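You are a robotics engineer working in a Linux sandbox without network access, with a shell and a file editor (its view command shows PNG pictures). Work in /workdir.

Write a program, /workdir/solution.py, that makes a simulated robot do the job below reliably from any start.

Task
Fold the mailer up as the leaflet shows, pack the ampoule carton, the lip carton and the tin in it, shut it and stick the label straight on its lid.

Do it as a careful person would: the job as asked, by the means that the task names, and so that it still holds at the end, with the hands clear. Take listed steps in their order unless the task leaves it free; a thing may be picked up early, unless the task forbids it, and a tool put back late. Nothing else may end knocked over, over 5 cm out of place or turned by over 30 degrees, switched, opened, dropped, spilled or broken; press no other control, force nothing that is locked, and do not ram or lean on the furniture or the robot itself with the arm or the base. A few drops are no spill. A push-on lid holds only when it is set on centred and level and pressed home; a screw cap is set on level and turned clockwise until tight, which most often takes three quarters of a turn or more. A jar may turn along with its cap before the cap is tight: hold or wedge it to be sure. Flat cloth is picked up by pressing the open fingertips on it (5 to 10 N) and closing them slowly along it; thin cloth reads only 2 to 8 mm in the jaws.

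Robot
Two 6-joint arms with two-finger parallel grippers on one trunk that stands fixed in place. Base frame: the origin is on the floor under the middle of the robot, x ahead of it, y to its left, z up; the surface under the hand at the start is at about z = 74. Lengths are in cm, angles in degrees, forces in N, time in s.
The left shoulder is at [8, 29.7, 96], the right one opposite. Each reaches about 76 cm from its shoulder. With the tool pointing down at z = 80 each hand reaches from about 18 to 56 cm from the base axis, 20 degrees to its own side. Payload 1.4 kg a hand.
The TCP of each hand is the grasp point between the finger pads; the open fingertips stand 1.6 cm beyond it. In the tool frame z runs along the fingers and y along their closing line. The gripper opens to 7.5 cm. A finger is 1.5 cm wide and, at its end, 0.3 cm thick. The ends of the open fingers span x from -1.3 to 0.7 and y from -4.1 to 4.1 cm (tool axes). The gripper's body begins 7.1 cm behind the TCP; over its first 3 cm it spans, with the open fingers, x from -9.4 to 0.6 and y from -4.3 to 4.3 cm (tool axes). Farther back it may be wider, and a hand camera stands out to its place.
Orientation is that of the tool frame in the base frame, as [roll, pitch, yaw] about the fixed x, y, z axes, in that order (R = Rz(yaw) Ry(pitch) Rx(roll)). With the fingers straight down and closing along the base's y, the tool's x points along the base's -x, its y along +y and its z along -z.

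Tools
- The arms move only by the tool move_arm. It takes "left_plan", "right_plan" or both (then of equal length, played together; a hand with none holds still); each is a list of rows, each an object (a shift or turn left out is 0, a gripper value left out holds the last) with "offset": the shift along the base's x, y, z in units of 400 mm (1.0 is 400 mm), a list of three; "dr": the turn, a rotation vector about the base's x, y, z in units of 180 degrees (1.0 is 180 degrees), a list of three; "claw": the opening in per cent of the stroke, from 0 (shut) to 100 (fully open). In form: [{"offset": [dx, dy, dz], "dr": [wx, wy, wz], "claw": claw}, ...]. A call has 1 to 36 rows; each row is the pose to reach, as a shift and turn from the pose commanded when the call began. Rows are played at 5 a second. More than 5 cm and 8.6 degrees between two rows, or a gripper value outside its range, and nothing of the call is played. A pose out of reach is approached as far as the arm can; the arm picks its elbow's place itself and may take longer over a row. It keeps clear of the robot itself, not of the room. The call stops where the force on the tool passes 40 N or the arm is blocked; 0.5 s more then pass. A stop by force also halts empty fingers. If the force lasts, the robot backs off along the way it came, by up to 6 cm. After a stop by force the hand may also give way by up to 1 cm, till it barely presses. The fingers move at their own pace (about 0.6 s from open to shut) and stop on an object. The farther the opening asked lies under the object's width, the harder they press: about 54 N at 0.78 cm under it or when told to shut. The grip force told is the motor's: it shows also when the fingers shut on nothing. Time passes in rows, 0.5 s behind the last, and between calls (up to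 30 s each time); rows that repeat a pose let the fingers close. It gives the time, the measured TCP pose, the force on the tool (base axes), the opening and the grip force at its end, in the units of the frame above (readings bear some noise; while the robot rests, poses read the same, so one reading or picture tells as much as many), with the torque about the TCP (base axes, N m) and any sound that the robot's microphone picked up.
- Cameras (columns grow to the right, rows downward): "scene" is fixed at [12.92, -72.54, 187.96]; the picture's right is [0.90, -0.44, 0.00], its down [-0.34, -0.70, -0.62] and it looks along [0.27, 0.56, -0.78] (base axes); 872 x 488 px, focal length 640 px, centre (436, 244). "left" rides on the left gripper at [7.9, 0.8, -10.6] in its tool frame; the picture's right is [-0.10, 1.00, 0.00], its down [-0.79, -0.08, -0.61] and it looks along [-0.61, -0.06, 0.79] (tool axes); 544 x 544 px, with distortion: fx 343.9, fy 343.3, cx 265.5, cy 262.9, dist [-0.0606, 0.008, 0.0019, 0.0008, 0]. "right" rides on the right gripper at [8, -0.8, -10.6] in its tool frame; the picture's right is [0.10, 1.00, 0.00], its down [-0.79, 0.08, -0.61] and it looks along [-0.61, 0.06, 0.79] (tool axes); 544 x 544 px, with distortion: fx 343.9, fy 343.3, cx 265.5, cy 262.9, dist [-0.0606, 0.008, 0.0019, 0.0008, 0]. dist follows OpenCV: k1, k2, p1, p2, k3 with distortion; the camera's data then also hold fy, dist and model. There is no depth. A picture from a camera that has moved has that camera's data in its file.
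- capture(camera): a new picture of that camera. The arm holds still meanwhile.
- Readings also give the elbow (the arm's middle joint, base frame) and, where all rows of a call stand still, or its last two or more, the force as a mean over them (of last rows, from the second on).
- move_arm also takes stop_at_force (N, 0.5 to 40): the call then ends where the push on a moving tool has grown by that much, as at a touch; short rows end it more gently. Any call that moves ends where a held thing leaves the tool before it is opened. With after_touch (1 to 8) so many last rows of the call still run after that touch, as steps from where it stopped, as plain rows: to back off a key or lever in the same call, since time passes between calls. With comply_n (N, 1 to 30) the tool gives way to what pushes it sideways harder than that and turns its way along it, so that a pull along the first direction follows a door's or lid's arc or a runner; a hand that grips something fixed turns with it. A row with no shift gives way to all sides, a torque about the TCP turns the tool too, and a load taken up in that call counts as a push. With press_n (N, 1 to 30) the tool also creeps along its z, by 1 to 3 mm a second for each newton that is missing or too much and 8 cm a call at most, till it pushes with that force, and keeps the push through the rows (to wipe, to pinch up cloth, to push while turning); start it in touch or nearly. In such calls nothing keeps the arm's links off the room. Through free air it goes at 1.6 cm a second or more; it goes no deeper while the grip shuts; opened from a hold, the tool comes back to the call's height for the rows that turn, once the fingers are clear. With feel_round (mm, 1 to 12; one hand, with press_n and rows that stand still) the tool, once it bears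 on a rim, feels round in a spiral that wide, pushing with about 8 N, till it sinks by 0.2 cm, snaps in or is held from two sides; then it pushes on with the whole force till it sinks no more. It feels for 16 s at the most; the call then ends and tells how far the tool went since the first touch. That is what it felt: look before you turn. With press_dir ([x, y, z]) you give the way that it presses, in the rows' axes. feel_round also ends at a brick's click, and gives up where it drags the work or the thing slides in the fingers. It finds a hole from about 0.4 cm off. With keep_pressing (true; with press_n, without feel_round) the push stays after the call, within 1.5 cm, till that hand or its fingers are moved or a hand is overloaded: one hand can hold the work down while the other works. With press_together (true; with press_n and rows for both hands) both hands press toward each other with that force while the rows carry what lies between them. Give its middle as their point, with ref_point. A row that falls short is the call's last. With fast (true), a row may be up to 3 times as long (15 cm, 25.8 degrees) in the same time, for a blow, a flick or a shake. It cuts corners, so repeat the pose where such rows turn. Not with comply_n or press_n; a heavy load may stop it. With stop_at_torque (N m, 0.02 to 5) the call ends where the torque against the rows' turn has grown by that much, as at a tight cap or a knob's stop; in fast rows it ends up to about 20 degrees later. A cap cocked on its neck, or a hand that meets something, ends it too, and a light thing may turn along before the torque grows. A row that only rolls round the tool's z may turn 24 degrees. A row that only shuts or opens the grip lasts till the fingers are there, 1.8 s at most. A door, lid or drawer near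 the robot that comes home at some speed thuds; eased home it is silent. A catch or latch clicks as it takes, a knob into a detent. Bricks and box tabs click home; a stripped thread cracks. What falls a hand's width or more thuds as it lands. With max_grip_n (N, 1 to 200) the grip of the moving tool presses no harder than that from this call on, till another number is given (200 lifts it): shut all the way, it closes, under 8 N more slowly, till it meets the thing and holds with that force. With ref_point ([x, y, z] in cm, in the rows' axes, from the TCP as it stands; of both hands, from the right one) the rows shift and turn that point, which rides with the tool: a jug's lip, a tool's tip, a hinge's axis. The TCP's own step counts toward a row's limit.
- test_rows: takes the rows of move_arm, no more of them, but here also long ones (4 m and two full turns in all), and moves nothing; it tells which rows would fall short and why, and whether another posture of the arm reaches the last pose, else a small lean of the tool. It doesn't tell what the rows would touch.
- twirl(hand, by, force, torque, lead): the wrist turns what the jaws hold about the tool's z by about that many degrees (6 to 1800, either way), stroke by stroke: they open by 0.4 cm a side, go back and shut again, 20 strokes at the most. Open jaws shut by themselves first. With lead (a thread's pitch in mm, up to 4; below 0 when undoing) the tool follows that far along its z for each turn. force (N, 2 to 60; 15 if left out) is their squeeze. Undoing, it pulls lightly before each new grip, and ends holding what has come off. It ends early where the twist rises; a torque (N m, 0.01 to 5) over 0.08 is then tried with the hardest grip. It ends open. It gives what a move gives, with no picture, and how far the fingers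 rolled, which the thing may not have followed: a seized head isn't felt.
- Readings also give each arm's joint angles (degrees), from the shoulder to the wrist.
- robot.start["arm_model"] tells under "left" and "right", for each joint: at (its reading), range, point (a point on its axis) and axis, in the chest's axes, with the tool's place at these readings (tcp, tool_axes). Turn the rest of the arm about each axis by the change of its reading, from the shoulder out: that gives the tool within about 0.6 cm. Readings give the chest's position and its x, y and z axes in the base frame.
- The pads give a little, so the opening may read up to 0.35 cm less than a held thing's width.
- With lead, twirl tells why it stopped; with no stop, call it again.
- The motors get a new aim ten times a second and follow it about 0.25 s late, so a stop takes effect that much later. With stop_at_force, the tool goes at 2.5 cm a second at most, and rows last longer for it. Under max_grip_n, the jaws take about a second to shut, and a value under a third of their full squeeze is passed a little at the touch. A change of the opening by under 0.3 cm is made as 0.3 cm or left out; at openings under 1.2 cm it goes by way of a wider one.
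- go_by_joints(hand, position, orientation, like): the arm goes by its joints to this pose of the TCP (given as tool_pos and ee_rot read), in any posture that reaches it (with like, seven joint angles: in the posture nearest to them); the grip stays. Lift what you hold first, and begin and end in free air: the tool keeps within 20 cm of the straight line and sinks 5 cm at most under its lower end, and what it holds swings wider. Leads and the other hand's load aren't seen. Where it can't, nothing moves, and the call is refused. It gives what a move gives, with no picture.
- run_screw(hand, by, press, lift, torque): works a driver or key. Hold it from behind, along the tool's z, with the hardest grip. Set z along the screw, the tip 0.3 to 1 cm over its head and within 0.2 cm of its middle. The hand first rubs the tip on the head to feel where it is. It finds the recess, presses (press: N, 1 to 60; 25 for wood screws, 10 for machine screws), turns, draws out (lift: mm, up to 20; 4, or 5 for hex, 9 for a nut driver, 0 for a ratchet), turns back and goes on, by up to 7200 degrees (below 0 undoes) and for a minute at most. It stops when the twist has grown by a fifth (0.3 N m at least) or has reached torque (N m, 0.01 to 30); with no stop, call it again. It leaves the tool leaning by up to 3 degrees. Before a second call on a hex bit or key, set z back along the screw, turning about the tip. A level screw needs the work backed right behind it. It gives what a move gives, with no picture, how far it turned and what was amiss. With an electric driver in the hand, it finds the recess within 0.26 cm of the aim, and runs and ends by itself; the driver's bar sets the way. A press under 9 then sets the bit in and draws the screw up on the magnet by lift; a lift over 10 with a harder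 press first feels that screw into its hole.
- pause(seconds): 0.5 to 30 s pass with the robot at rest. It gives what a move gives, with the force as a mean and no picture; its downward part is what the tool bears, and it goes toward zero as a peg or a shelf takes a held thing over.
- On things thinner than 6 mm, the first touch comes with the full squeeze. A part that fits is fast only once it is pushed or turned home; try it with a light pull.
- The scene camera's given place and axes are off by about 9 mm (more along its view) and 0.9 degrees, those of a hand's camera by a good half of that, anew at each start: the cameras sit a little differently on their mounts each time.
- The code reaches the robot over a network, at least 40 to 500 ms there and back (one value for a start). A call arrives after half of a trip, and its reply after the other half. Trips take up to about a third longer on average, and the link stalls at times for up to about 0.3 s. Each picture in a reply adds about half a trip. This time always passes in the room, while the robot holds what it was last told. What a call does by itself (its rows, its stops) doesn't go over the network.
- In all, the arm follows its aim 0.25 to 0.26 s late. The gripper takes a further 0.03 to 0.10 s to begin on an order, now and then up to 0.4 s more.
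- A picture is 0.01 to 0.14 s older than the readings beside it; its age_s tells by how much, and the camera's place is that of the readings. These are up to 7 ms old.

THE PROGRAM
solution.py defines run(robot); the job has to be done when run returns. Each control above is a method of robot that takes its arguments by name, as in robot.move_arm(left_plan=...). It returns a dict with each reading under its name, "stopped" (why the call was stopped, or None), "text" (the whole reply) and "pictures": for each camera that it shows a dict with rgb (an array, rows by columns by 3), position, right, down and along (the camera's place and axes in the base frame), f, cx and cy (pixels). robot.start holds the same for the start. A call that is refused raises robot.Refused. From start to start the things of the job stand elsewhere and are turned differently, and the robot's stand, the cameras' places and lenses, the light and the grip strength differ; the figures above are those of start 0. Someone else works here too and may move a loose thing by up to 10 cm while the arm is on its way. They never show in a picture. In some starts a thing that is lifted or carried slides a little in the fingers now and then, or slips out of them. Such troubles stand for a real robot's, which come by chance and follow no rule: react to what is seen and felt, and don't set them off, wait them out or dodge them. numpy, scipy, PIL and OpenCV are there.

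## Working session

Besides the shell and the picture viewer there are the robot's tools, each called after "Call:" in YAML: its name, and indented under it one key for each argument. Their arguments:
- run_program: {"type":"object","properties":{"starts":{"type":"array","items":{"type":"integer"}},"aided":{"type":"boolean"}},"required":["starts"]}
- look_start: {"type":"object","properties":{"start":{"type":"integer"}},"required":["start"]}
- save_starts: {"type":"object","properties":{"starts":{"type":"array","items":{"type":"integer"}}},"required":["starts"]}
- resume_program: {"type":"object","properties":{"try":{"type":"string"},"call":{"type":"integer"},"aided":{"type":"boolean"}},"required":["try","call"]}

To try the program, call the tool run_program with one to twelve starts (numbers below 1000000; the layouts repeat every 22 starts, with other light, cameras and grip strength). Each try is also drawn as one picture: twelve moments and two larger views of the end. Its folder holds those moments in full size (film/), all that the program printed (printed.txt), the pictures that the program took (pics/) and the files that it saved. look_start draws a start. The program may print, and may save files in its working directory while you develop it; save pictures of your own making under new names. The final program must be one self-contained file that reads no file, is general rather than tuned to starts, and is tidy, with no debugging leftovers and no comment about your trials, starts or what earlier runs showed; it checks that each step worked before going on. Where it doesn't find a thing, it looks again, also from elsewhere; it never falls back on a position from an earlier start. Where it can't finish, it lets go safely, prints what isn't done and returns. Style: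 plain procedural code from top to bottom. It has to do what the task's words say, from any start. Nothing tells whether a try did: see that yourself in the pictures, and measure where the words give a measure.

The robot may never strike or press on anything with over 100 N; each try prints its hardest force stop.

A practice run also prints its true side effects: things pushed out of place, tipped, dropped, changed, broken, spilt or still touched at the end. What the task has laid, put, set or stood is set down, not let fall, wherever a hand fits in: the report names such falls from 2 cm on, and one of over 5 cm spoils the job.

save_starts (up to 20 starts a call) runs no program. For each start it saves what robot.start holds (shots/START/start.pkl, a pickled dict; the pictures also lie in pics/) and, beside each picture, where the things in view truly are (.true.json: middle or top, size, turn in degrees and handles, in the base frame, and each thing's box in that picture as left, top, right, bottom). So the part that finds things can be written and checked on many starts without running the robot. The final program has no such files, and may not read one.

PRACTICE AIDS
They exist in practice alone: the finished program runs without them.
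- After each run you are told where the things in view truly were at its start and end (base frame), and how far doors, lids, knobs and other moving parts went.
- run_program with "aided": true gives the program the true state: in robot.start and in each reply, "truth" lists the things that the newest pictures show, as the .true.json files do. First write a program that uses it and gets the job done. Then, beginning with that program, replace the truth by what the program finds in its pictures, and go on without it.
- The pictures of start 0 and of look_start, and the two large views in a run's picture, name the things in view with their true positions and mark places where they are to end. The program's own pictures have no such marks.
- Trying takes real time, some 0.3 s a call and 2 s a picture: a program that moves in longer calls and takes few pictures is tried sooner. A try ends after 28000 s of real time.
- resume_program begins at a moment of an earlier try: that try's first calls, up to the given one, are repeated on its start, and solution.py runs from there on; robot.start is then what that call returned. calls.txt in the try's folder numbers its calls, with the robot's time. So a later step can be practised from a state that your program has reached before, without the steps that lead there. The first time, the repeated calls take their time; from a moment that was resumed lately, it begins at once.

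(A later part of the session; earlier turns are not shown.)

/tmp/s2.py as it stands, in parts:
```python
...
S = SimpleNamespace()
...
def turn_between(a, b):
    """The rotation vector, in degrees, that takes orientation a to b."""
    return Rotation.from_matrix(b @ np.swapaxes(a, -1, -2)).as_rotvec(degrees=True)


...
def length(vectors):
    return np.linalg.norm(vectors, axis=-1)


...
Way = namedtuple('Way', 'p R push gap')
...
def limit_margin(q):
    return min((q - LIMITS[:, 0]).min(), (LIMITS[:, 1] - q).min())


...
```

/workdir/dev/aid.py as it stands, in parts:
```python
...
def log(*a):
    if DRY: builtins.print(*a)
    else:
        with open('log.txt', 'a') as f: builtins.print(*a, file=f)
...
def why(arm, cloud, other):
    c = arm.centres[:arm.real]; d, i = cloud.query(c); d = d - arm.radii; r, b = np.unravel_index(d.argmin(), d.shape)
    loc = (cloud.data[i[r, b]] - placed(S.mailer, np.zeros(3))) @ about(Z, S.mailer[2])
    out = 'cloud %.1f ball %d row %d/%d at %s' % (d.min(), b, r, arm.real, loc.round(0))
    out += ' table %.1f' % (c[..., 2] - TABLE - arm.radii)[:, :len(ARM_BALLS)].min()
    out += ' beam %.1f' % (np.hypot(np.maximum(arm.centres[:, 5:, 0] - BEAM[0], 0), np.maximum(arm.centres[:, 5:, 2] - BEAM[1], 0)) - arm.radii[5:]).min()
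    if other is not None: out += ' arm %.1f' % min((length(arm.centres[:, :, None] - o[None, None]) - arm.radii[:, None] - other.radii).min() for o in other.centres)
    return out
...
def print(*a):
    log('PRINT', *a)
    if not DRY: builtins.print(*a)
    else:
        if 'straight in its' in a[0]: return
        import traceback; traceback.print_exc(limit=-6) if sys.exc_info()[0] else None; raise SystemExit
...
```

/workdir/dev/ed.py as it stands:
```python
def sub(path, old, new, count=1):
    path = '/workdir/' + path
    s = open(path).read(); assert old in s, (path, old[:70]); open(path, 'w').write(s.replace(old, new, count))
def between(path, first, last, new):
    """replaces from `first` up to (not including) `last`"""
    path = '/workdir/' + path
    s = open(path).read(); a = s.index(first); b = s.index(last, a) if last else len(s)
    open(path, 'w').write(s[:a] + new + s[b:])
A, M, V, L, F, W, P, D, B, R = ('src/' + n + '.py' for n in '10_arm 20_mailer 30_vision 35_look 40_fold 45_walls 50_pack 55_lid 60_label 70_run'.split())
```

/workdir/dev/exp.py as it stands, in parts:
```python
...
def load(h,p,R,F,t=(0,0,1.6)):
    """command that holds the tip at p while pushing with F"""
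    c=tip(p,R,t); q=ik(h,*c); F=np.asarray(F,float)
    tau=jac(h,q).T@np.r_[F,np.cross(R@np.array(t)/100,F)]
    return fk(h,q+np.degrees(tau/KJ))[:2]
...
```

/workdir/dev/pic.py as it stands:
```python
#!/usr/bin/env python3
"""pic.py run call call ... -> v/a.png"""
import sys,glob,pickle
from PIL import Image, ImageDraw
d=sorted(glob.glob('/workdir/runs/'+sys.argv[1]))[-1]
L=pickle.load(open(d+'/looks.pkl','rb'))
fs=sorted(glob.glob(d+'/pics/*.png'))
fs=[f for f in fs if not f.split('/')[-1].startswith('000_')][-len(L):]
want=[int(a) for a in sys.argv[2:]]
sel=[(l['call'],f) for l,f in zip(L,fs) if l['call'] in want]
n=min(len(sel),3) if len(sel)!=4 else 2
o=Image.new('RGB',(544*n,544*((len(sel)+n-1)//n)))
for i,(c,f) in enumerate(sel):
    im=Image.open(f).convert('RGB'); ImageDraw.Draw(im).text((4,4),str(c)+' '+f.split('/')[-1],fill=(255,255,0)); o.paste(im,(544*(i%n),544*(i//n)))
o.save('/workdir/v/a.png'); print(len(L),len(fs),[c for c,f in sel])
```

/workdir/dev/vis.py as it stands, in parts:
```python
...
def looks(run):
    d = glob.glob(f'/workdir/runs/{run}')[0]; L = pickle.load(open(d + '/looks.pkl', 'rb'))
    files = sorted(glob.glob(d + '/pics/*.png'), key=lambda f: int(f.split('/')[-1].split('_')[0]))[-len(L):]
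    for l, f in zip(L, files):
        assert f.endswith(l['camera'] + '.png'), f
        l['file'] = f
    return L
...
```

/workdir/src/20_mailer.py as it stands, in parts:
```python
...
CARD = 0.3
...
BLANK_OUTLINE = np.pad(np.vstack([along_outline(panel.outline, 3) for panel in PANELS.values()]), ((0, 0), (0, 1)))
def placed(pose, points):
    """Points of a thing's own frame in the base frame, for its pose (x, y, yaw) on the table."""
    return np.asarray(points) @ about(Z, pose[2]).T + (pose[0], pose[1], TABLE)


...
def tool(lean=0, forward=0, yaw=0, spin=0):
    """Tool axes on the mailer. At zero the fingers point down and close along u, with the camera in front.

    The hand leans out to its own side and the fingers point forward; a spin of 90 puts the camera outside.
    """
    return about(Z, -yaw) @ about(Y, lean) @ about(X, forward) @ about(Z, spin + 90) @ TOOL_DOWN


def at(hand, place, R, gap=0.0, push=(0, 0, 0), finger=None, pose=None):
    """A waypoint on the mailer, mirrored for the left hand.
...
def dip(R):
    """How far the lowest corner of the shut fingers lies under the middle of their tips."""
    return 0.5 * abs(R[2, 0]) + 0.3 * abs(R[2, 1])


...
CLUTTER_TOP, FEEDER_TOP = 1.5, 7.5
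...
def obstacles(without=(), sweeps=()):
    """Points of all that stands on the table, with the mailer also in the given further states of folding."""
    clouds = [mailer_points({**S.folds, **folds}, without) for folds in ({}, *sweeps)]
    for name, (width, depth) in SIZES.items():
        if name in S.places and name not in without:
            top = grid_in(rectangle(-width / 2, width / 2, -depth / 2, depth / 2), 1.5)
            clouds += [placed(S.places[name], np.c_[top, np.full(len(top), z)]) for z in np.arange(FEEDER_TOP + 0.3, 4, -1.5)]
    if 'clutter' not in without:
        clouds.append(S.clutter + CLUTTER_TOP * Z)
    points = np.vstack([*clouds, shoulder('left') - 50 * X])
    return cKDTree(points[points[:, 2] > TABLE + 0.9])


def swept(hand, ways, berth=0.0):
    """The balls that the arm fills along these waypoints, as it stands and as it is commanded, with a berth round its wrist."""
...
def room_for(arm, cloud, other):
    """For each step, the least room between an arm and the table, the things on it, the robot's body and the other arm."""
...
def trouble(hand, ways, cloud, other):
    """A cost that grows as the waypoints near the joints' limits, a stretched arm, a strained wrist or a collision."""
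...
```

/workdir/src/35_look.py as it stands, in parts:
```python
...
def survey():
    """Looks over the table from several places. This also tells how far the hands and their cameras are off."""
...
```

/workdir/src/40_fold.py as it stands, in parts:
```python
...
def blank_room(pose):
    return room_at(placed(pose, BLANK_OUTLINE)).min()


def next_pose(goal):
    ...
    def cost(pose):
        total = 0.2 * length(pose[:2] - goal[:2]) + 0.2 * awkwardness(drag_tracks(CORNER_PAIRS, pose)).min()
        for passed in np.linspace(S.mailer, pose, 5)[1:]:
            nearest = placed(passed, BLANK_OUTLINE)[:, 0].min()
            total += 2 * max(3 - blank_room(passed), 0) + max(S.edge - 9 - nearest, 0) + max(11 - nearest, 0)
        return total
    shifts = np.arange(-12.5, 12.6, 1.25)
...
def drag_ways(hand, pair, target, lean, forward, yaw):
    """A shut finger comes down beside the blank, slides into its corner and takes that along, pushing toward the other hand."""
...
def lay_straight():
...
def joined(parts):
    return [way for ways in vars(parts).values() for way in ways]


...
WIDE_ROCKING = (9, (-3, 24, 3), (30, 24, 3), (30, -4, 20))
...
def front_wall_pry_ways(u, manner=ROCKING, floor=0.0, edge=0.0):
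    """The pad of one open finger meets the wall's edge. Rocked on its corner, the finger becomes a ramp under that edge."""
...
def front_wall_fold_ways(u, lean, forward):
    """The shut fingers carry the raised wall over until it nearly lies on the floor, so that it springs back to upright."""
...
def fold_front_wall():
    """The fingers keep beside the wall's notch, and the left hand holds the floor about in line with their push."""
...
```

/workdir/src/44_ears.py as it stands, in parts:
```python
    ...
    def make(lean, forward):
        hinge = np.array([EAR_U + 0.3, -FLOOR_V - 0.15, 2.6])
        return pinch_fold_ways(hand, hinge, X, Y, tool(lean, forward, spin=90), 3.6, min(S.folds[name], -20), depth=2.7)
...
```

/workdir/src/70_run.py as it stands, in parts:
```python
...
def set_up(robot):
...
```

```bash
cd /workdir; python3 -c "
from PIL import Image
fs=['00_0s','02_69s','03_99s','04_126s','05_160s','06_229s']
ims=[Image.open(f'runs/078_start10/film/{f}.png').convert('RGB') for f in fs]
print(ims[0].size)
w,h=ims[0].size; s=760/w
o=Image.new('RGB',(1520,int(h*s)*3))
for i,im in enumerate(ims): o.paste(im.resize((760,int(h*s))),((i%2)*760,(i//2)*int(h*s)))
o.save('v/a.png')"; sed -n 66,120p runs/078_start10/log.txt | cut -c1-200
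```

```text
(640, 400)
  drag [  29.9     9.42 -119.27] -> [ 38.5   7.  -90. ] room [ 4.5  3.1  0.5 -1.5 -3.5]
#45 cap l 29.8,9.3,-119 t0 
   fit l ok sh 0.73 st 0.01 n730 cam 0.0 0.0 M 29.8 9.5 -119 (d 0.0 0.2 -0.2)
#46 cap r 29.8,9.3,-119 t0 
   fit r ok sh 0.63 st 0.01 n668 cam 0.1 0.1 M 29.7 9.4 -119 (d -0.1 0.1 -0.0)
#47 drag l tip 16.8 -7.7 1.4 err 0.0 -0.4 -0.1 F 0 -0 3 g0.0 | 29.8,9.3,-119 t0 
#47 drag r tip 16.9 7.2 1.4 err 0.1 -0.2 -0.2 F 1 1 4 g0.0 | 29.8,9.3,-119 t0 
#48 drag l tip 16.9 -7.8 0.0 err 0.1 -0.4 -0.1 F 1 1 9 g0.0 | 29.8,9.3,-119 t0 
#48 drag r tip 16.9 7.3 0.1 err 0.1 -0.0 0.0 F 1 -1 10 g0.0 | 29.8,9.3,-119 t0 
#49 drag l tip 12.9 -5.5 1.2 err 0.2 -0.1 0.1 F -2 -0 -2 g0.0 | 38.7,7.2,-89 t0 
#49 drag r tip 8.3 24.7 0.8 err 0.3 -0.1 -0.3 F -7 5 -4 g0.0 | 38.7,7.2,-89 t0 
#50 drag l tip 17.1 -7.4 10.1 err 0.3 -0.0 0.0 F -1 -2 -3 g0.0 | 38.7,7.2,-89 t0 
#50 drag r tip 17.0 7.2 9.8 err 0.2 -0.1 -0.2 F 2 -6 -3 g0.0 | 38.7,7.2,-89 t0 
#51 cap l 38.7,7.2,-89 t0 
#52 cap r 38.7,7.2,-89 t0 
   fit l ok sh 0.66 st 0.01 n798 cam 0.0 0.1 M 38.7 7.3 -89 (d 0.0 0.1 -0.1)
   fit r ok sh 0.71 st 0.01 n685 cam 0.1 0.0 M 38.8 7.3 -89 (d 0.1 0.1 -0.0)
#55 cap l 38.7,7.2,-89 t0 
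   fit l ok sh 0.66 st 0.02 n737 cam 0.1 0.1 M 38.7 6.8 -89 (d 0.0 -0.4 -0.1)
#56 hold_down l tip -0.1 4.5 2.4 err -0.1 -0.2 -0.1 F 1 1 3 g0.0 | 38.7,7.2,-89 t0 
#57 hold_down l tip 0.3 3.7 0.0 err 0.3 -1.0 -0.6 F -0 1 24 g0.0 | 38.7,7.2,-89 t0 
#58 cap r 38.7,7.2,-89 t0 
   fit r ok sh 0.68 st 0.01 n387 cam 0.1 0.2 M 38.7 7.5 -89 (d 0.0 0.3 0.0)
#59 pry_front_wall r tip 3.3 -11.2 1.6 err 0.2 -0.2 -0.0 F 10 -4 1 g6.0 | 38.7,7.2,-89 t0 
#60 pry_front_wall r tip 3.3 -11.3 0.8 err 0.2 -0.3 0.4 F -2 2 11 g6.0 | 38.7,7.2,-89 t0 
#61 pry_front_wall r tip 3.2 -9.4 0.9 err 0.1 0.3 0.1 F 5 -11 5 g6.08 | 38.7,7.2,-89 t0 
#62 pry_front_wall r tip 2.2 -9.2 1.5 err -0.0 0.2 -0.1 F -7 -0 -4 g6.08 | 38.7,7.2,-89 t0 fw:5
   TEXT stopped in row 2 (left hand): the force on the tool passed its limit at 40 N (the readings are from after the stop); the commanded pose is now the measured one [] [0.3, -0.3, 0.6] [-1.2, -0.5,
   TEXT stopped in row 5 (left hand): the force on the tool passed its limit at 40 N (the readings are from after the stop); the commanded pose is now the measured one [] [0.3, 0.3, 0.7] [-1.4, -0.1, 
#65 pry_front_wall r tip 1.4 -1.6 9.6 err -1.0 4.5 2.8 F 3 -4 -1 g3.16 | 39.0,7.1,-88 t0 
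#66 pry_front_wall r tip 3.1 -10.3 9.7 err -0.0 0.7 0.1 F 0 0 -4 g5.96 | 39.0,7.1,-88 t0 
#67 cap r 39.0,7.1,-88 t0 
   fit r ok sh 0.69 st 0.00 n394 cam 0.0 0.1 M 39.2 7.4 -88 (d 0.2 0.3 -0.3) fw:-0/0
#68 pry_front_wall r tip 3.7 -10.4 1.5 err 0.1 0.7 0.1 F 8 -4 1 g5.96 | 38.9,7.1,-88 t0 
#69 pry_front_wall r tip 3.6 -10.5 0.6 err 0.0 0.6 0.4 F -3 2 10 g5.96 | 38.9,7.1,-88 t0 
#70 pry_front_wall r tip 3.6 -9.8 0.6 err -0.0 0.0 -0.0 F 4 -14 6 g6.04 | 38.9,7.1,-88 t0 
#71 pry_front_wall r tip 2.2 -9.2 1.5 err -0.1 0.4 -0.2 F -3 -7 -1 g6.04 | 39.0,7.1,-88 t0 fw:6
   TEXT stopped in row 2 (left hand): the force on the tool passed its limit at 40 N (the readings are from after the stop); the commanded pose is now the measured one [] [1.0, 0.0, 1.7] [-0.8, -0.8, 
   TEXT stopped in row 5 (left hand): the force on the tool passed its limit at 40 N (the readings are from after the stop); the commanded pose is now the measured one [] [0.1, -0.4, -2.0] [-1.0, -0.7
#74 pry_front_wall r tip 1.4 -1.6 9.8 err -1.0 4.8 2.9 F 5 -5 0 g3.32 | 39.2,7.1,-87 t0 
#75 pry_front_wall r tip 3.8 -10.3 9.4 err 0.1 0.9 -0.0 F -0 -0 -3 g6.04 | 39.2,7.1,-87 t0 
#76 cap r 39.2,7.1,-87 t0 
   fit r ok sh 0.76 st 0.01 n324 cam 0.1 0.1 M 39.4 7.1 -87 (d 0.2 0.0 -0.3) fw:0/0
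#77 pry_front_wall r tip 2.4 -10.2 1.2 err 0.0 0.6 -0.1 F 1 -1 -0 g6.04 | 39.2,7.1,-87 t0 
#78 pry_front_wall r tip 2.4 -10.5 0.4 err 0.0 0.4 0.3 F -3 3 11 g6.0 | 39.2,7.1,-87 t0 
#79 pry_front_wall r tip 2.4 -9.1 0.4 err -0.0 0.4 0.0 F 3 -15 6 g6.12 | 39.2,7.1,-87 t0 
#80 pry_front_wall r tip 2.4 -9.0 0.5 err -0.1 0.0 -0.0 F -6 -10 2 g6.12 | 39.2,7.1,-87 t0 
   TEXT stopped in row 2 (left hand): the force on the tool passed its limit at 40 N (the readings are from after the stop); the commanded pose is now the measured one [] [1.7, -0.1, 1.3] [-0.8, -1.3,
#82 pry_front_wall r tip 1.2 -0.1 7.9 err -1.2 5.7 1.7 F 4 -5 0 g3.16 | 39.3,7.0,-87 t0 
   TEXT  ['right hand out of reach, approached as far as the arm can: row 1 (row 1: the arm would meet the other arm; short by 0.8 cm and 1.0 degrees)'] [4.8, 0.8, 25.6] [7.0, 8.2, -2.1]
   TEXT  ['right hand out of reach, approached as far as the arm can: row 1 (row 1: the arm would meet the other arm; short by 2.1 cm and 3.0 degrees)'] [3.1, 1.0, 26.4] [3.3, 3.0, -1.4]
   TEXT  ['right hand out of reach, approached as far as the arm can: row 1 (row 1: the arm would meet the other arm; short by 4.4 cm and 6.0 degrees)'] [3.8, 0.8, 26.0] [2.6, 3.4, -0.9]
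#85 pry_front_wall r tip 1.8 -3.6 6.9 err -0.7 7.3 -2.3 F -3 3 -1 g3.16 | 39.3,7.0,-87 t0 
PRINT Trying again, as a hand was stopped on its way.
#86 back_off l tip -0.2 2.4 0.6 err -0.2 0.3 0.6 F 1 -1 4 g0.0 | 39.3,7.0,-87 t0 
```

View /workdir/v/a.png

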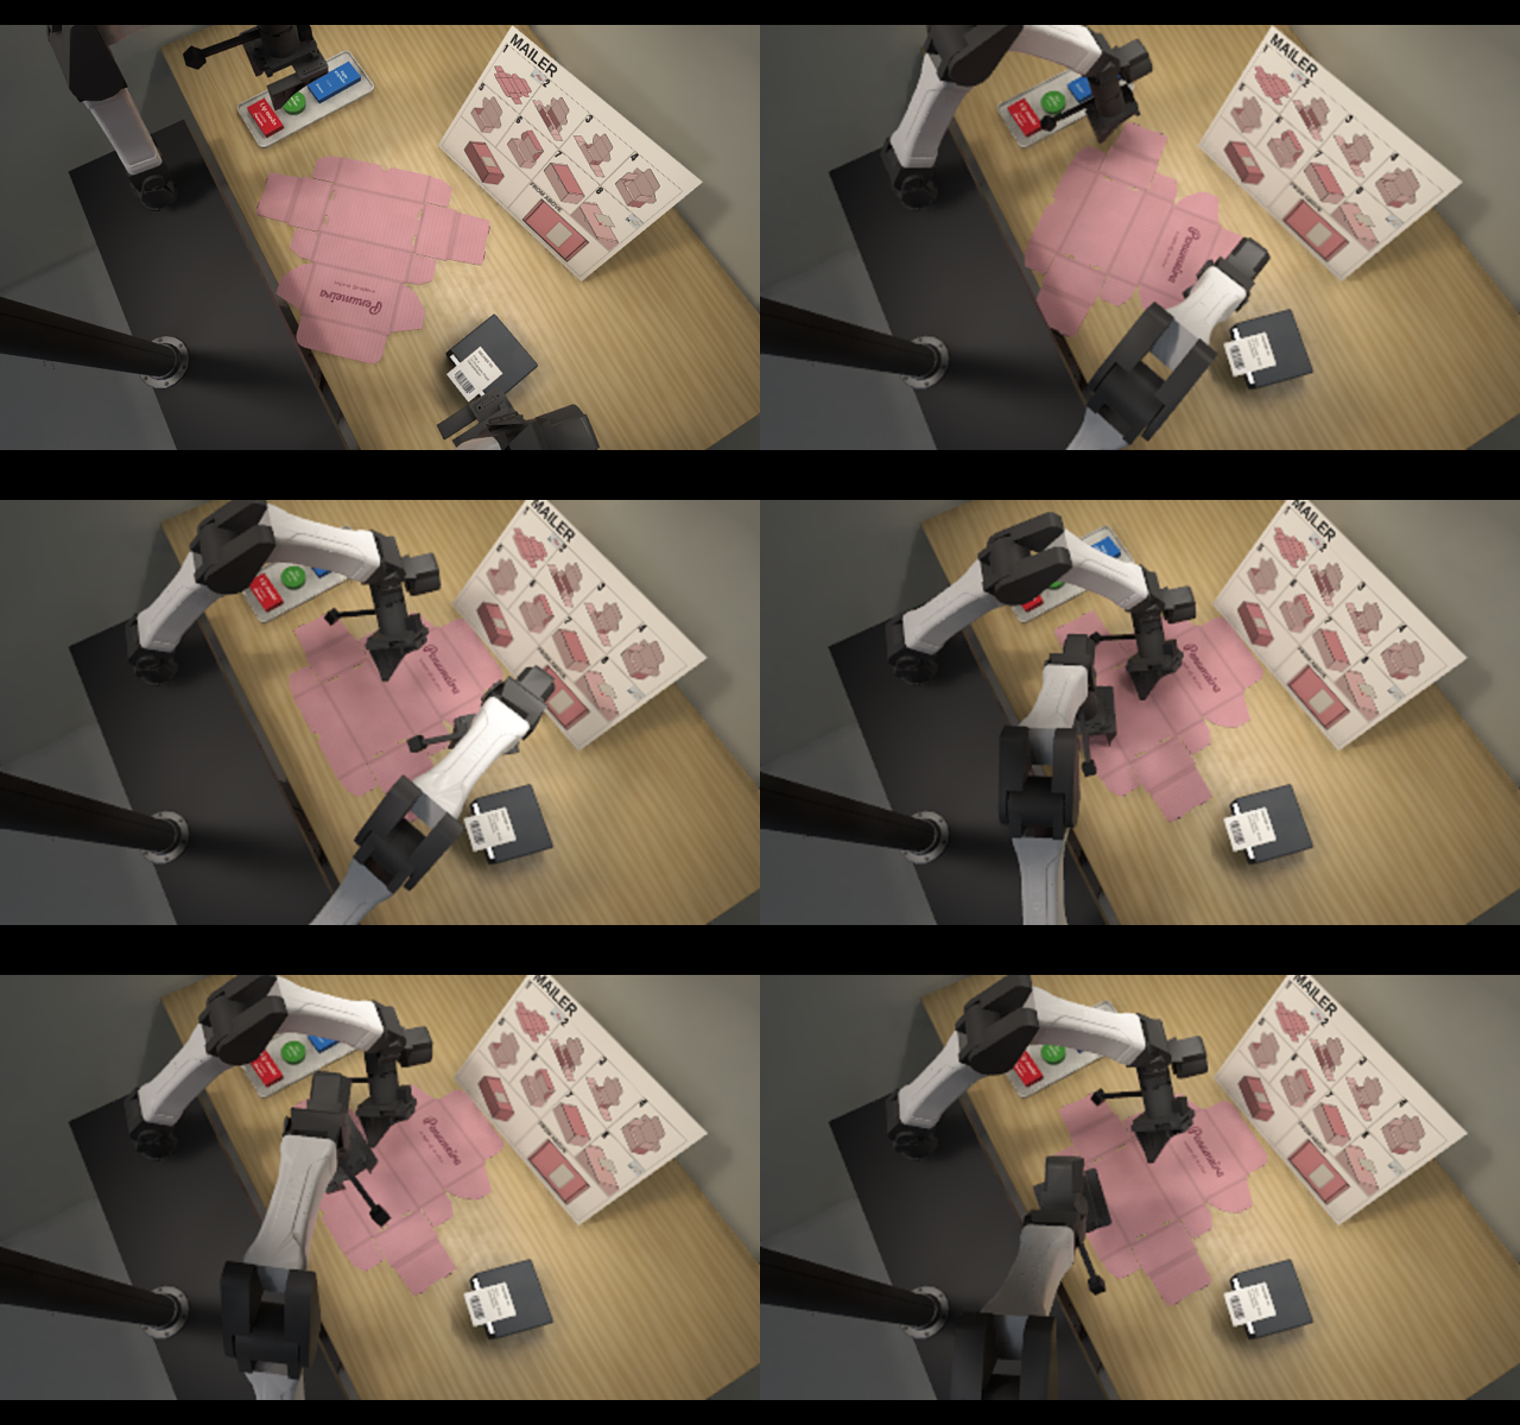

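```bash
cd /workdir; sed -n 14,66p runs/078_start10/log.txt | grep -vE 'fit|cap' | cut -c1-130; python3 - <<'EOF'
import pickle
L=pickle.load(open('runs/078_start10/looks.pkl','rb'))
for l in L[:24]:
    t=l['truth'].get('label'); print(l['call'], l['camera'], l['reply']['time_s'], t and t['centre'], t and t['yaw'], 'label' in l['fresh'])
EOF
python3 -c "
from PIL import Image
fs=['00_0s','01_30s']
ims=[Image.open(f'runs/078_start10/film/{f}.png').convert('RGB') for f in fs]
o=Image.new('RGB',(1280,400))
for i,im in enumerate(ims): o.paste(im,(i*640,0))
o.save('v/a.png')"
```

```text
== 012_fold_front_wall t=16.7
  drag [  41.31    9.84 -222.64] -> [  34.75   10.75 -178.43] room [3.89 3.1  2.3  3.1  3.5 ]
#17 drag l tip -0.1 -13.1 1.5 err -0.1 -0.0 -0.1 F -1 1 3 g0.0 | 41.5,10.0,138 t0 
#17 drag r tip -10.4 24.8 1.4 err 0.1 0.3 -0.2 F 2 1 3 g0.0 | 41.5,10.0,138 t0 
#18 drag l tip -0.1 -13.2 0.1 err -0.1 -0.1 -0.0 F 5 -3 7 g0.0 | 41.5,10.0,138 t0 
#18 drag r tip -10.5 24.8 0.2 err -0.0 0.2 0.1 F -0 -2 8 g0.0 | 41.5,10.0,138 t0 
#19 drag l tip -16.1 -4.3 1.1 err -0.2 0.1 -0.0 F -0 0 -2 g0.0 | 33.8,9.3,176 t0 
#19 drag r tip -19.0 13.4 0.9 err 0.1 0.4 -0.1 F 0 2 -2 g0.0 | 33.8,9.3,176 t0 
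#20 drag l tip 0.0 -13.3 10.1 err 0.0 -0.2 0.1 F 3 2 -2 g0.0 | 33.8,9.3,176 t0 
#20 drag r tip -10.4 24.8 10.0 err 0.0 0.2 -0.0 F -0 0 -3 g0.0 | 33.8,9.3,176 t0 
  drag [  33.88    9.35 -183.48] -> [  37.25   12.   -136.74] room [2.3 3.5 3.5 3.7 2.7]
#27 drag l tip -0.3 -13.0 1.3 err -0.3 0.1 -0.2 F -1 0 3 g0.0 | 33.8,9.3,176 t0 
#27 drag r tip 10.7 24.6 1.4 err 0.2 0.0 -0.1 F -2 -1 2 g0.0 | 33.8,9.3,176 t0 
#28 drag l tip -0.4 -13.1 -0.1 err -0.4 -0.0 -0.1 F 1 -0 7 g0.0 | 33.8,9.3,176 t0 
#28 drag r tip 10.7 24.7 0.2 err 0.2 0.2 0.1 F -0 1 11 g0.0 | 33.8,9.3,176 t0 
#29 drag l tip -6.2 -12.0 1.1 err 0.2 -0.4 0.1 F -0 1 -3 g0.0 | 35.4,12.2,-143 t0 
#29 drag r tip -9.9 20.8 0.6 err 5.7 0.2 -0.4 F 9 -4 -3 g0.0 | 35.4,12.2,-143 t0 
#30 drag l tip 0.3 -13.3 10.2 err 0.3 -0.2 0.1 F -0 -1 -2 g0.0 | 35.4,12.2,-142 t0 
#30 drag r tip 10.7 24.7 9.9 err 0.2 0.1 -0.1 F 1 -1 -4 g0.0 | 35.4,12.2,-142 t0 
  drag [  35.37   12.24 -142.24] -> [  31.      9.5  -116.12] room [5.29 5.7  5.5  4.5  3.5 ]
#37 drag l tip 16.7 -7.6 1.4 err -0.1 -0.2 -0.1 F -3 -0 4 g0.0 | 35.4,12.2,-142 t0 
#37 drag r tip 10.5 24.3 1.4 err 0.0 -0.2 -0.2 F 3 -1 2 g0.0 | 35.4,12.2,-142 t0 
#38 drag l tip 16.8 -7.6 -0.0 err -0.0 -0.2 -0.1 F -4 -2 7 g0.0 | 35.4,12.2,-142 t0 
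#38 drag r tip 10.5 24.5 0.2 err 0.0 -0.1 0.1 F 0 0 8 g0.0 | 35.4,12.2,-142 t0 
#39 drag l tip 5.2 -15.1 1.1 err -0.1 -0.2 0.0 F -0 1 -3 g0.0 | 29.8,9.3,-119 t0 
#39 drag r tip 4.2 26.0 0.7 err 1.0 -0.2 -0.4 F 3 -1 -3 g0.0 | 29.8,9.3,-119 t0 
#40 drag l tip 16.9 -7.4 10.2 err 0.1 -0.1 0.1 F -2 -2 -3 g0.0 | 29.8,9.3,-119 t0 
#40 drag r tip 10.6 24.6 9.8 err 0.2 0.0 -0.2 F -3 4 -2 g0.0 | 29.8,9.3,-119 t0 
  drag [  29.9     9.42 -119.27] -> [ 38.5   7.  -90. ] room [ 4.5  3.1  0.5 -1.5 -3.5]
3 left 2.5 [41.8, -27.6, 81.5] -81.0 True
4 right 2.5 [41.8, -27.6, 81.5] -81.0 True
7 left 7.6 [41.8, -27.6, 81.5] -81.0 True
8 right 7.6 [41.8, -27.6, 81.5] -81.0 True
11 left 16.7 [41.8, -27.6, 81.5] -81.0 True
12 right 16.7 [41.8, -27.6, 81.5] -81.0 True
15 left 28.1 [41.8, -27.6, 81.5] -81.0 True
16 right 28.1 [41.8, -27.6, 81.5] -81.0 True
21 left 38.9 [41.8, -27.6, 81.5] -81.0 True
22 right 38.9 [41.8, -27.6, 81.5] -81.0 True
25 left 47.2 [41.8, -27.6, 81.5] -81.0 True
26 right 47.2 [41.8, -27.6, 81.5] -81.0 True
31 left 59.9 [46.1, -26.1, 81.5] -104.0 True
32 right 59.9 [46.1, -26.1, 81.5] -104.0 True
35 left 67.2 [46.1, -26.1, 81.5] -104.0 True
36 right 67.2 [46.1, -26.1, 81.5] -104.0 True
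41 left 77.2 [46.1, -26.1, 81.5] -104.0 True
42 right 77.2 [46.1, -26.1, 81.5] -104.0 True
45 left 81.5 [46.1, -26.1, 81.5] -104.0 True
46 right 81.5 [46.1, -26.1, 81.5] -104.0 True
51 left 92.5 [46.1, -26.1, 81.5] -104.0 True
52 right 92.5 [46.1, -26.1, 81.5] -104.0 True
55 left 103.8 [46.1, -26.1, 81.5] -104.0 True
58 right 107.8 [46.1, -26.1, 81.5] -104.0 True
```

View /workdir/v/a.png

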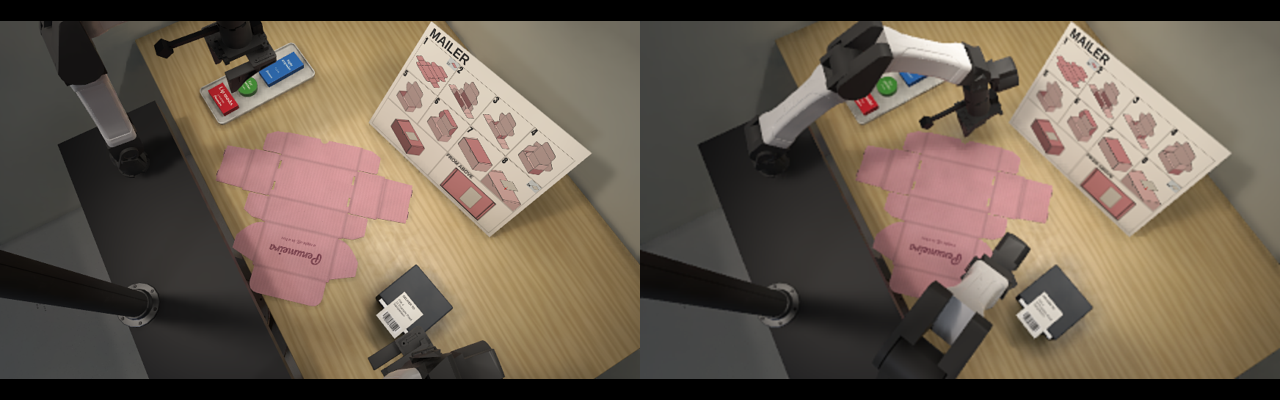

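```bash
cd /workdir; cat dev/mk; cat > dev/t_dr.py <<'EOF'
def run(robot):
    set_up(robot)
    L = pickle.load(open('runs/078_start10/looks.pkl', 'rb'))
    l = [l for l in L if l['call'] == 26][0]
    st = l['state']; vars(S).update({k: v for k, v in st.items() if k not in ('aim', 'sent', 'held')})
    S.aim = {h: Way(*w) for h, w in st['aim'].items()}
    S.clutter = np.zeros((0, 3))
    log(S.places, S.mailer)
    target = np.array([37.25, 12, -136.74]); pair = np.array([(0, -12, 0), (9.35, 23.45, 0)])
    target = target + (target - S.mailer) / max(length(placed(target, pair) - placed(S.mailer, pair)).mean(), 0.5)
    best = min((length(turn_between(drag_ways('right', pair, target, l_, f, y)[0].R, S.aim['right'].R)), l_, f, y) for l_, f, y in product((5, 12, -3, 20), (5, 12, -3, 20, -10, 28), (0, 20, 40, 70)))
    log(best)
    ways = drag_ways('right', pair, target, *best[1:])
    arm = swept('right', ways); cloud = obstacles()
    log(why(arm, cloud, None), trouble('right', ways, cloud, None))
    log(room_for(arm, cloud, None))
    log(np.array([w.p for w in ways]))
    log(arm.q.round(0)[::3])
EOF
dev/mk dev/t_dr.py -d 10 2>&1 | tail -50 | cut -c1-200; python3 dev/pic.py runs/078_start10 26 32
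```

```text
#!/usr/bin/env python3
"""mk TEST [-r cp.pkl] [-d starts...] [-u]: builds solution.py from src + dev aids, and dry-runs it"""
import sys,glob,base64,subprocess,os
os.chdir('/workdir'); a=sys.argv[1:]
parts=sorted(glob.glob('src/*.py'))+['dev/aid.py']+[a[0]]
s=''.join(open(p).read() for p in parts)
if '-r' in a:
    import pickle,re
    cps={}
    for f in a[a.index('-r')+1:]:
        if not f.endswith('.pkl'): break
        name=f.split('/')[-1][3:-4]; t=float(re.search('== '+name+' t=([0-9.]+)',open(os.path.dirname(f)+'/log.txt').read())[1])
        cps[t]=base64.b64encode(open(f,'rb').read()); print(f.split('/')[-2],name,t)
    s+='RESUME = %r\n'%cps
s+='''if DRY:
    run(Dry(int(sys.argv[1]))); builtins.print('dry ok', S.reply['time_s'], 's', S.robot.n, 'calls', len(S.robot.looks), 'looks')
'''
open('solution.py','w').write(s); compile(s,'solution.py','exec')
if '-d' in a:
    for k in a[a.index('-d')+1:]:
        if not k.isdigit(): break
        r=subprocess.run(['python3','solution.py',k]+(['-v'] if '-v' in a else []),capture_output=True,text=True)
        print('--- start',k); print('\n'.join(l for l in r.stdout.split('\n') if l and ' cap ' not in l and 'CHECKP' not in l)+r.stderr[-1200:])
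--- start 10
{'label': array([ 41.59, -27.77, -81.77]), 'feeder': array([ 45.84, -27.16, -81.77])} [  33.72    9.19 -183.74]
(np.float64(0.003150596486673348), -3, 5, 70)
cloud 1.5 ball 29 row 13/21 at [-12.  29.   8.] table 8.5 beam 0.5 3.9736903529701273
[4.03 2.25 0.92 0.51 0.51 0.51 1.68 1.68 4.12 4.05 2.37 1.6  1.54 1.53 1.62 1.72 1.86 2.11 2.11 1.82 2.6 ]
[[ 21.69 -14.63  83.06]
 [ 21.69 -14.63  75.56]
 [ 21.69 -14.63  74.06]
 [ 21.69 -14.63  74.06]
 [ 22.86 -13.6   74.06]
 [ 22.86 -13.6   74.06]
 [ 27.75 -14.55  74.06]
 [ 32.86 -14.75  74.06]
 [ 38.03 -14.17  74.06]
 [ 43.14 -12.83  74.06]
 [ 48.06 -10.74  74.06]
 [ 48.06 -10.74  74.06]
 [ 48.1  -12.29  74.26]
 [ 48.1  -12.29  75.06]]
[[ 34.  -0. 137.  50.  93. 107.]
 [ 34.  14. 144.  29.  93. 107.]
 [ 34.  20. 141.  26.  93. 107.]
 [ 27.  25. 132.  29.  93. 100.]
 [ 21.  36. 113.  37.  94.  94.]
 [ 20.  49.  88.  49.  94.  93.]
 [ 20.  60.  65.  60.  94.  93.]
 [ 34.  -0. 137.  50.  93. 107.]
 [ 34.  14. 144.  29.  93. 107.]
 [ 35.  20. 140.  20.  91. 108.]
 [ 27.  25. 131.  22.  91. 101.]
 [ 22.  36. 113.  32.  90.  95.]
 [ 21.  50.  88.  46.  90.  93.]
 [ 21.  62.  66.  61.  90.  93.]]
dry ok 0.0 s 0 calls 0 looksTraceback (most recent call last):
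  File "/workdir/dev/pic.py", line 5, in <module>
    d=sorted(glob.glob('/workdir/runs/'+sys.argv[1]))[-1]
      ~~~~~~~~~~~~~~~~~~~~~~~~~~~~~~~~~~~~~~~~~~~~~~~^^^^
IndexError: list index out of range
```

```bash
cd /workdir; python3 - <<'EOF'
import json,glob
for f in glob.glob('shots/10/pics/*scene*.true.json'):
    for t in json.load(open(f)) if isinstance(json.load(open(f)),list) else json.load(open(f))['things']:
        if 'mailer' not in t['name']: print({k:v for k,v in t.items() if k!='box'})
EOF
python3 dev/pic.py 078_start10 4 26
```

```text
{'name': 'ampoule carton', 'centre': [49.7, 43.6, 75.2], 'size': [5.2, 11.5, 1.6], 'yaw': -85.0, 'tilt': 0, 'foot_top_z': [74.4, 76.0]}
{'name': 'lip carton', 'centre': [31.7, 42.7, 75.2], 'size': [8.5, 4.6, 1.6], 'yaw': -85.0, 'tilt': 0, 'foot_top_z': [74.4, 76.0]}
{'name': 'tin', 'centre': [39.0, 43.0, 75.2], 'size': [5.6, 5.6, 1.7], 'yaw': -87.0, 'tilt': 0, 'foot_top_z': [74.4, 76.1]}
{'name': 'label', 'centre': [41.8, -27.6, 81.5], 'size': [6.0, 8.0, 0.0], 'yaw': -81.0, 'tilt': 0, 'foot_top_z': [81.4, 81.6]}
{'name': 'label feeder', 'centre': [46.1, -27.0, 77.7], 'size': [12.0, 11.8, 7.5], 'yaw': -81.0, 'tilt': 0, 'foot_top_z': [74.0, 81.5]}
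{'name': 'goods tray', 'centre': [42.2, 43.2, 74.6], 'size': [13.0, 30.0, 1.3], 'yaw': -87.0, 'tilt': 0, 'foot_top_z': [74.0, 75.3]}
93 93 [4, 26]
```

View /workdir/v/a.png

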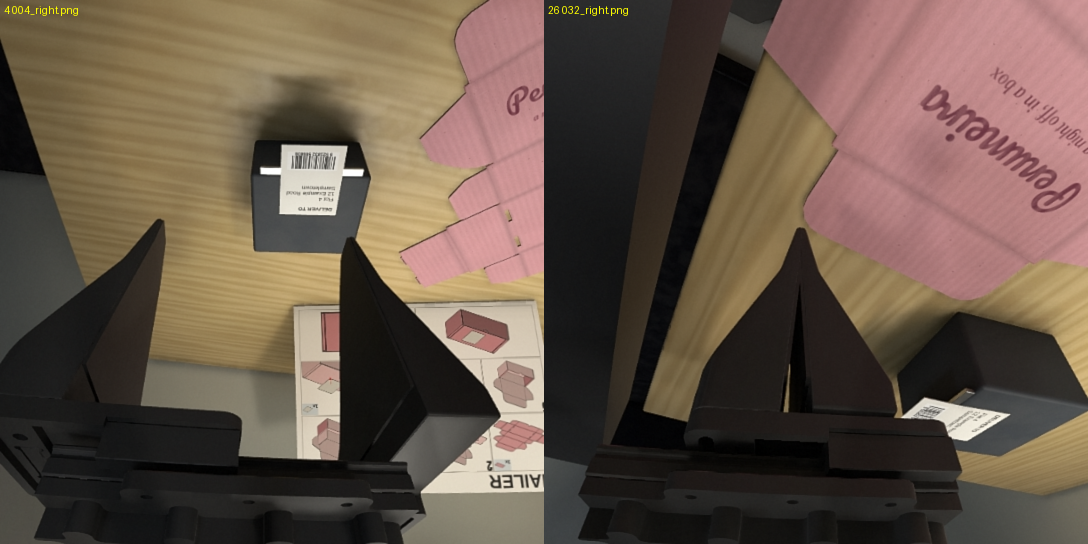

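```bash
cd /workdir; cat > /tmp/e4.py <<'EOF'
import sys; sys.path.insert(0,'dev')
from ed import *
sub(F, '''        for passed in np.linspace(S.mailer, pose, 5)[1:]:
            nearest = placed(passed, BLANK_OUTLINE)[:, 0].min()
            total += 2 * max(3 - blank_room(passed), 0) + max(S.edge - 9 - nearest, 0) + max(11 - nearest, 0)
''', '''        for passed in [*np.linspace(S.mailer, pose, 5)[1:], pose + (0, 0, 0.35 * turn)]:
            nearest = placed(passed, BLANK_OUTLINE)[:, 0].min()
            total += 0.5 * max(5.5 - blank_room(passed), 0) ** 2 + max(S.edge - 9 - nearest, 0) + max(11 - nearest, 0)
''')
sub(M, "np.arange(FEEDER_TOP + 0.3, 4, -1.5)", "np.arange(FEEDER_TOP + 0.8, 4, -1.4)")
EOF
python3 /tmp/e4.py; cat > dev/t_ls.py <<'EOF'
def run(robot):
    set_up(robot); survey()
    try: lay_straight()
    except Failed as f: log('FAILED', f)
EOF
(dev/mk dev/t_ls.py -d 10 11 15 20 6 12 1 4 2>&1 | grep -E '^---|drag \[|choose|FAIL|Error|line' | cut -c1-200)
```

```text
--- start 10
  drag [  41.5   10.  -222. ] -> [  36.     15.75 -178.  ] room [5.5  4.5  4.7  5.29 7.09]
  drag [  35.65   16.12 -175.19] -> [  33.75    9.24 -132.6 ] room [7.09 5.89 3.89 3.5  3.5 ]
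  drag [  33.63    8.81 -129.91] -> [ 38.66   7.23 -90.  ] room [3.5 4.5 2.5 0.5 0.5]
  drag [ 39.09   7.09 -86.59] -> [ 38.25   7.16 -90.  ] room [-0.5 -0.5  0.5  0.5  0.5]
--- start 11
  drag [  47.5    4.  -219. ] -> [  39.      4.75 -176.  ] room [2.3 0.9 2.7 2.3 3.5]
  drag [  38.43    4.8  -173.1 ] -> [  44.4     3.46 -131.55] room [3.5 2.7 2.5 2.5 3.5]
  drag [  44.81    3.37 -128.71] -> [  40.09   -2.7  -109.36] room [2.5 2.5 2.5 3.5 2.5]
  drag [  39.57   -3.35 -107.27] -> [ 39.31  -3.53 -90.  ] room [2.5 1.7 0.5 0.5 0.5]
--- start 15
  drag [  39.1   -0.8 -144. ] -> [  34.75   -3.   -117.  ] room [0.5 1.7 3.7 4.5 4.5]
  drag [  34.25   -3.25 -113.91] -> [ 38.85  -2.82 -90.  ] room [4.5 2.5 1.5 0.5 0.5]
  drag [ 39.5   -2.76 -86.59] -> [ 38.15  -2.99 -90.  ] room [-0.5 -0.5 -0.5  0.5  0.5]
--- start 20
  drag [47.5  1.1  9. ] -> [ 36.     1.25 -24.  ] room [0.5 3.5 5.5 5.5 5.5]
  drag [ 34.99   1.26 -26.91] -> [ 37.96   6.24 -58.46] room [5.5  5.5  5.5  5.89 5.5 ]
  drag [ 38.26   6.74 -61.64] -> [ 38.5    4.65 -90.  ] room [4.5 4.5 3.5 3.5 2.5]
--- start 6
  drag [ 49.  -19.3 -46. ] -> [ 37. -11. -90.] room [2.7 3.1 3.5 2.5 1.5]
  drag [ 36.3  -10.52 -92.56] -> [ 37.49 -11.34 -90.  ] room [0.9 1.5 0.5 0.5 0.5]
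--- start 12
  drag [ 47.5   3.6 -51. ] -> [ 38.75   4.75 -70.5 ] room [3.5  3.5  3.7  4.89 5.5 ]
  drag [ 37.78   4.88 -72.66] -> [ 40.68  -4.09 -90.  ] room [4.5 4.5 3.7 4.5 2.3]
  drag [ 40.96  -4.95 -91.66] -> [ 40.01  -3.43 -90.  ] room [0.5 1.5 1.5 2.3 3.1]
--- start 1
  drag [ 40.7  -3.7 -99. ] -> [ 38.5  -7.  -90. ] room [0.5 1.5 2.5 2.5 3.5]
--- start 4
  drag [ 38.    5.7 -65. ] -> [ 38.5   1.  -90. ] room [2.5  3.5  4.5  5.5  4.89]
```

```bash
cd /workdir; sed -n 60,68p dev/aid.py | cut -c1-250; cat > dev/t_fw.py <<'EOF'
_c2 = choose
def choose(hand, make, cloud, other, **choices):
    c = _c2(hand, make, cloud, other, **choices)
    if 'place' in choices: log('  HOLD', S.mailer, c, '%.1f' % trouble(hand, make(**c), cloud, other), why(swept(hand, make(**c)), cloud, other))
    return c
def run(robot):
    set_up(robot); survey()
    try: fold_front_wall()
    except Failed as f: log('FAILED', f)
EOF
(dev/mk dev/t_fw.py -d 0 1 2 4 5 6 8 10 12 21 2>&1 | grep -E '^---|HOLD|FAIL|Error|line' | cut -c1-230)
```

```text
    cost = trouble(hand, ways, cloud, other)
    if cost > 3 or (DRY and '-v' in sys.argv):
        log('  choose', sys._getframe(1).f_code.co_name, hand[0], {k: (v if np.ndim(v) < 2 else [i for i, x in enumerate(choices[k]) if x is v][0]) for k, v in c.items()},
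            'cost %.1f margin %.0f q3 %.0f strain %.0f room %.1f (%.1fs)' % (cost, limit_margin(arm.q), arm.q[:, 2].min(), arm.strain, room_for(arm, cloud, other).min(), time.time() - t), why(arm, cloud, other) if room_for(arm, cloud, other).min() < 
    return c
_stroke = stroke
def stroke(hand, ways, *a, **k):
    if sys._getframe(1).f_code.co_name == 'travel':
        arm = swept(hand, [S.aim[hand]._replace(push=np.zeros(3)), *ways]); room = room_for(arm, obstacles(), standing(OTHER[hand])).min()
--- start 0
  HOLD [ 42.21  -0.04 -93.4 ] {'place': (6.0, 3.3), 'lean': 48, 'forward': -10, 'turn': (0, 20)} 96.2 cloud 2.1 ball 39 row 3/8 at [-6.  1.  2.] table 3.6 beam 19.8 arm -1.3
--- start 1
  HOLD [ 38.    -7.75 -87.95] {'place': (9.6, 3.3), 'lean': 48, 'forward': 20, 'turn': (-50, 0)} 33.6 cloud 2.1 ball 39 row 4/8 at [-10.   1.   2.] table 3.4 beam 16.8 arm 0.5
--- start 2
  HOLD [ 36.83  -6.71 -90.25] {'place': (9.6, 3.3), 'lean': 48, 'forward': 20, 'turn': (-50, 0)} 25.6 cloud 2.1 ball 39 row 4/8 at [-10.   1.   2.] table 3.4 beam 17.1 arm 0.7
--- start 4
  HOLD [ 38.56   0.46 -92.89] {'place': (1.2000000000000002, 3.3), 'lean': 48, 'forward': 20, 'turn': (-50, 0)} 26.7 cloud 1.5 ball 38 row 4/8 at [-13.  -1.   5.] table 3.4 beam 19.7 arm 0.7
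--- start 5
  HOLD [ 42.23  -7.12 -93.37] {'place': (9.6, 3.3), 'lean': 48, 'forward': -10, 'turn': (0, 20)} 96.1 cloud 2.1 ball 39 row 3/8 at [-10.   1.   2.] table 3.6 beam 19.6 arm -1.3
--- start 6
  HOLD [ 38.24 -11.86 -88.38] {'place': (9.6, 3.3), 'lean': 48, 'forward': 20, 'turn': (-50, 0)} 35.0 cloud 2.1 ball 39 row 4/8 at [-10.   1.   2.] table 3.4 beam 16.7 arm 0.5
--- start 8
  HOLD [ 37.23  -0.24 -92.29] {'place': (6.0, 3.3), 'lean': 48, 'forward': 20, 'turn': (-50, 0)} 23.5 cloud 2.1 ball 39 row 4/8 at [-6.  1.  2.] table 3.4 beam 18.9 arm 0.8
--- start 10
  HOLD [ 37.45   7.23 -93.21] {'place': (1.2000000000000002, 3.3), 'lean': 48, 'forward': 20, 'turn': (-50, 0)} 31.1 cloud 1.5 ball 38 row 4/8 at [-13.  -1.   5.] table 3.4 beam 19.8 arm 0.5
--- start 12
  HOLD [ 39.49  -2.59 -89.09] {'place': (6.0, 3.3), 'lean': 48, 'forward': 20, 'turn': (-50, 0)} 37.2 cloud 2.1 ball 39 row 4/8 at [-6.  1.  2.] table 3.4 beam 19.3 arm 0.4
--- start 21
  HOLD [ 40.01   0.87 -89.21] {'place': (1.2000000000000002, 3.3), 'lean': 48, 'forward': 20, 'turn': (-50, 0)} 38.4 cloud 1.5 ball 38 row 4/8 at [-13.  -1.   5.] table 3.4 beam 19.7 arm 0.3
```

```bash
cd /workdir; cat > dev/t_fw3.py <<'EOF'
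def run(robot):
    set_up(robot); survey()
    S.clutter = np.zeros((0, 3)); S.places = {}
    for pose, u in (([38.5, 0, -90], 2.4), ([42, -7, -90], -6)):
        S.mailer = np.array(pose, float)
        for post in ((48, 20, (-50, 0)), (48, -10, (0, 20)), (40, -20, (0, 45)), (30, 0, (0, 0)), (30, -20, (-25, 0)), (20, -20, (0, 0))):
            R = tool(post[0], post[1], *post[2])
            ways = [at('left', (-u + 2.4, 3.3, z + CARD + dip(R)), R, push=share * np.array((0, -4, -22))) for z, share in ((-0.1, 0), (-0.1, 1))]
            arm = swept('left', ways)
            row = '%s %s m%.0f q3 %.0f' % (pose, post, limit_margin(arm.q), arm.q[:, 2].min())
            P, W = front_wall_pry_ways(u), front_wall_pry_ways(u, WIDE_ROCKING)
            for name, path in (('push', P.push), ('rock', P.rock), ('lift', P.lift), ('wide', joined(W)), ('fold', joined(front_wall_fold_ways(-3.6 if u < 0 else 6.9, 28, 18)))):
                other = swept('right', path)
                d = length(arm.centres[:, :, None, None] - other.centres.transpose(1, 0, 2)[None, None]) - arm.radii[:, None, None] - other.radii[:, None]
                k = np.unravel_index(d.argmin(), d.shape)
                row += ' | %s %.1f b%d%s-%d%s' % (name, d.min(), k[1], 'c' * (k[0] >= arm.real), k[2], 'c' * (k[3] >= other.real))
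                if name == 'push': row += ' %s %s' % (arm.centres[k[0], k[1]].round(0), other.centres[k[3], k[2]].round(0))
            log(row)
EOF
dev/mk dev/t_fw3.py -d 1 2>&1 | cut -c1-260
```

```text
--- start 1
Traceback (most recent call last):
  File "/workdir/solution.py", line 2465, in <module>
    run(Dry(int(sys.argv[1]))); builtins.print('dry ok', S.reply['time_s'], 's', S.robot.n, 'calls', len(S.robot.looks), 'looks')
    ~~~^^^^^^^^^^^^^^^^^^^^^^^
  File "/workdir/solution.py", line 2461, in run
    row += ' | %s %.1f b%d%s-%d%s' % (name, d.min(), k[1], 'c' * (k[0] >= arm.real), k[2], 'c' * (k[3] >= other.real))
                                                           ~~~~^~~~~~~~~~~~~~~~~~~~
TypeError: can't multiply sequence by non-int of type 'numpy.bool'
```

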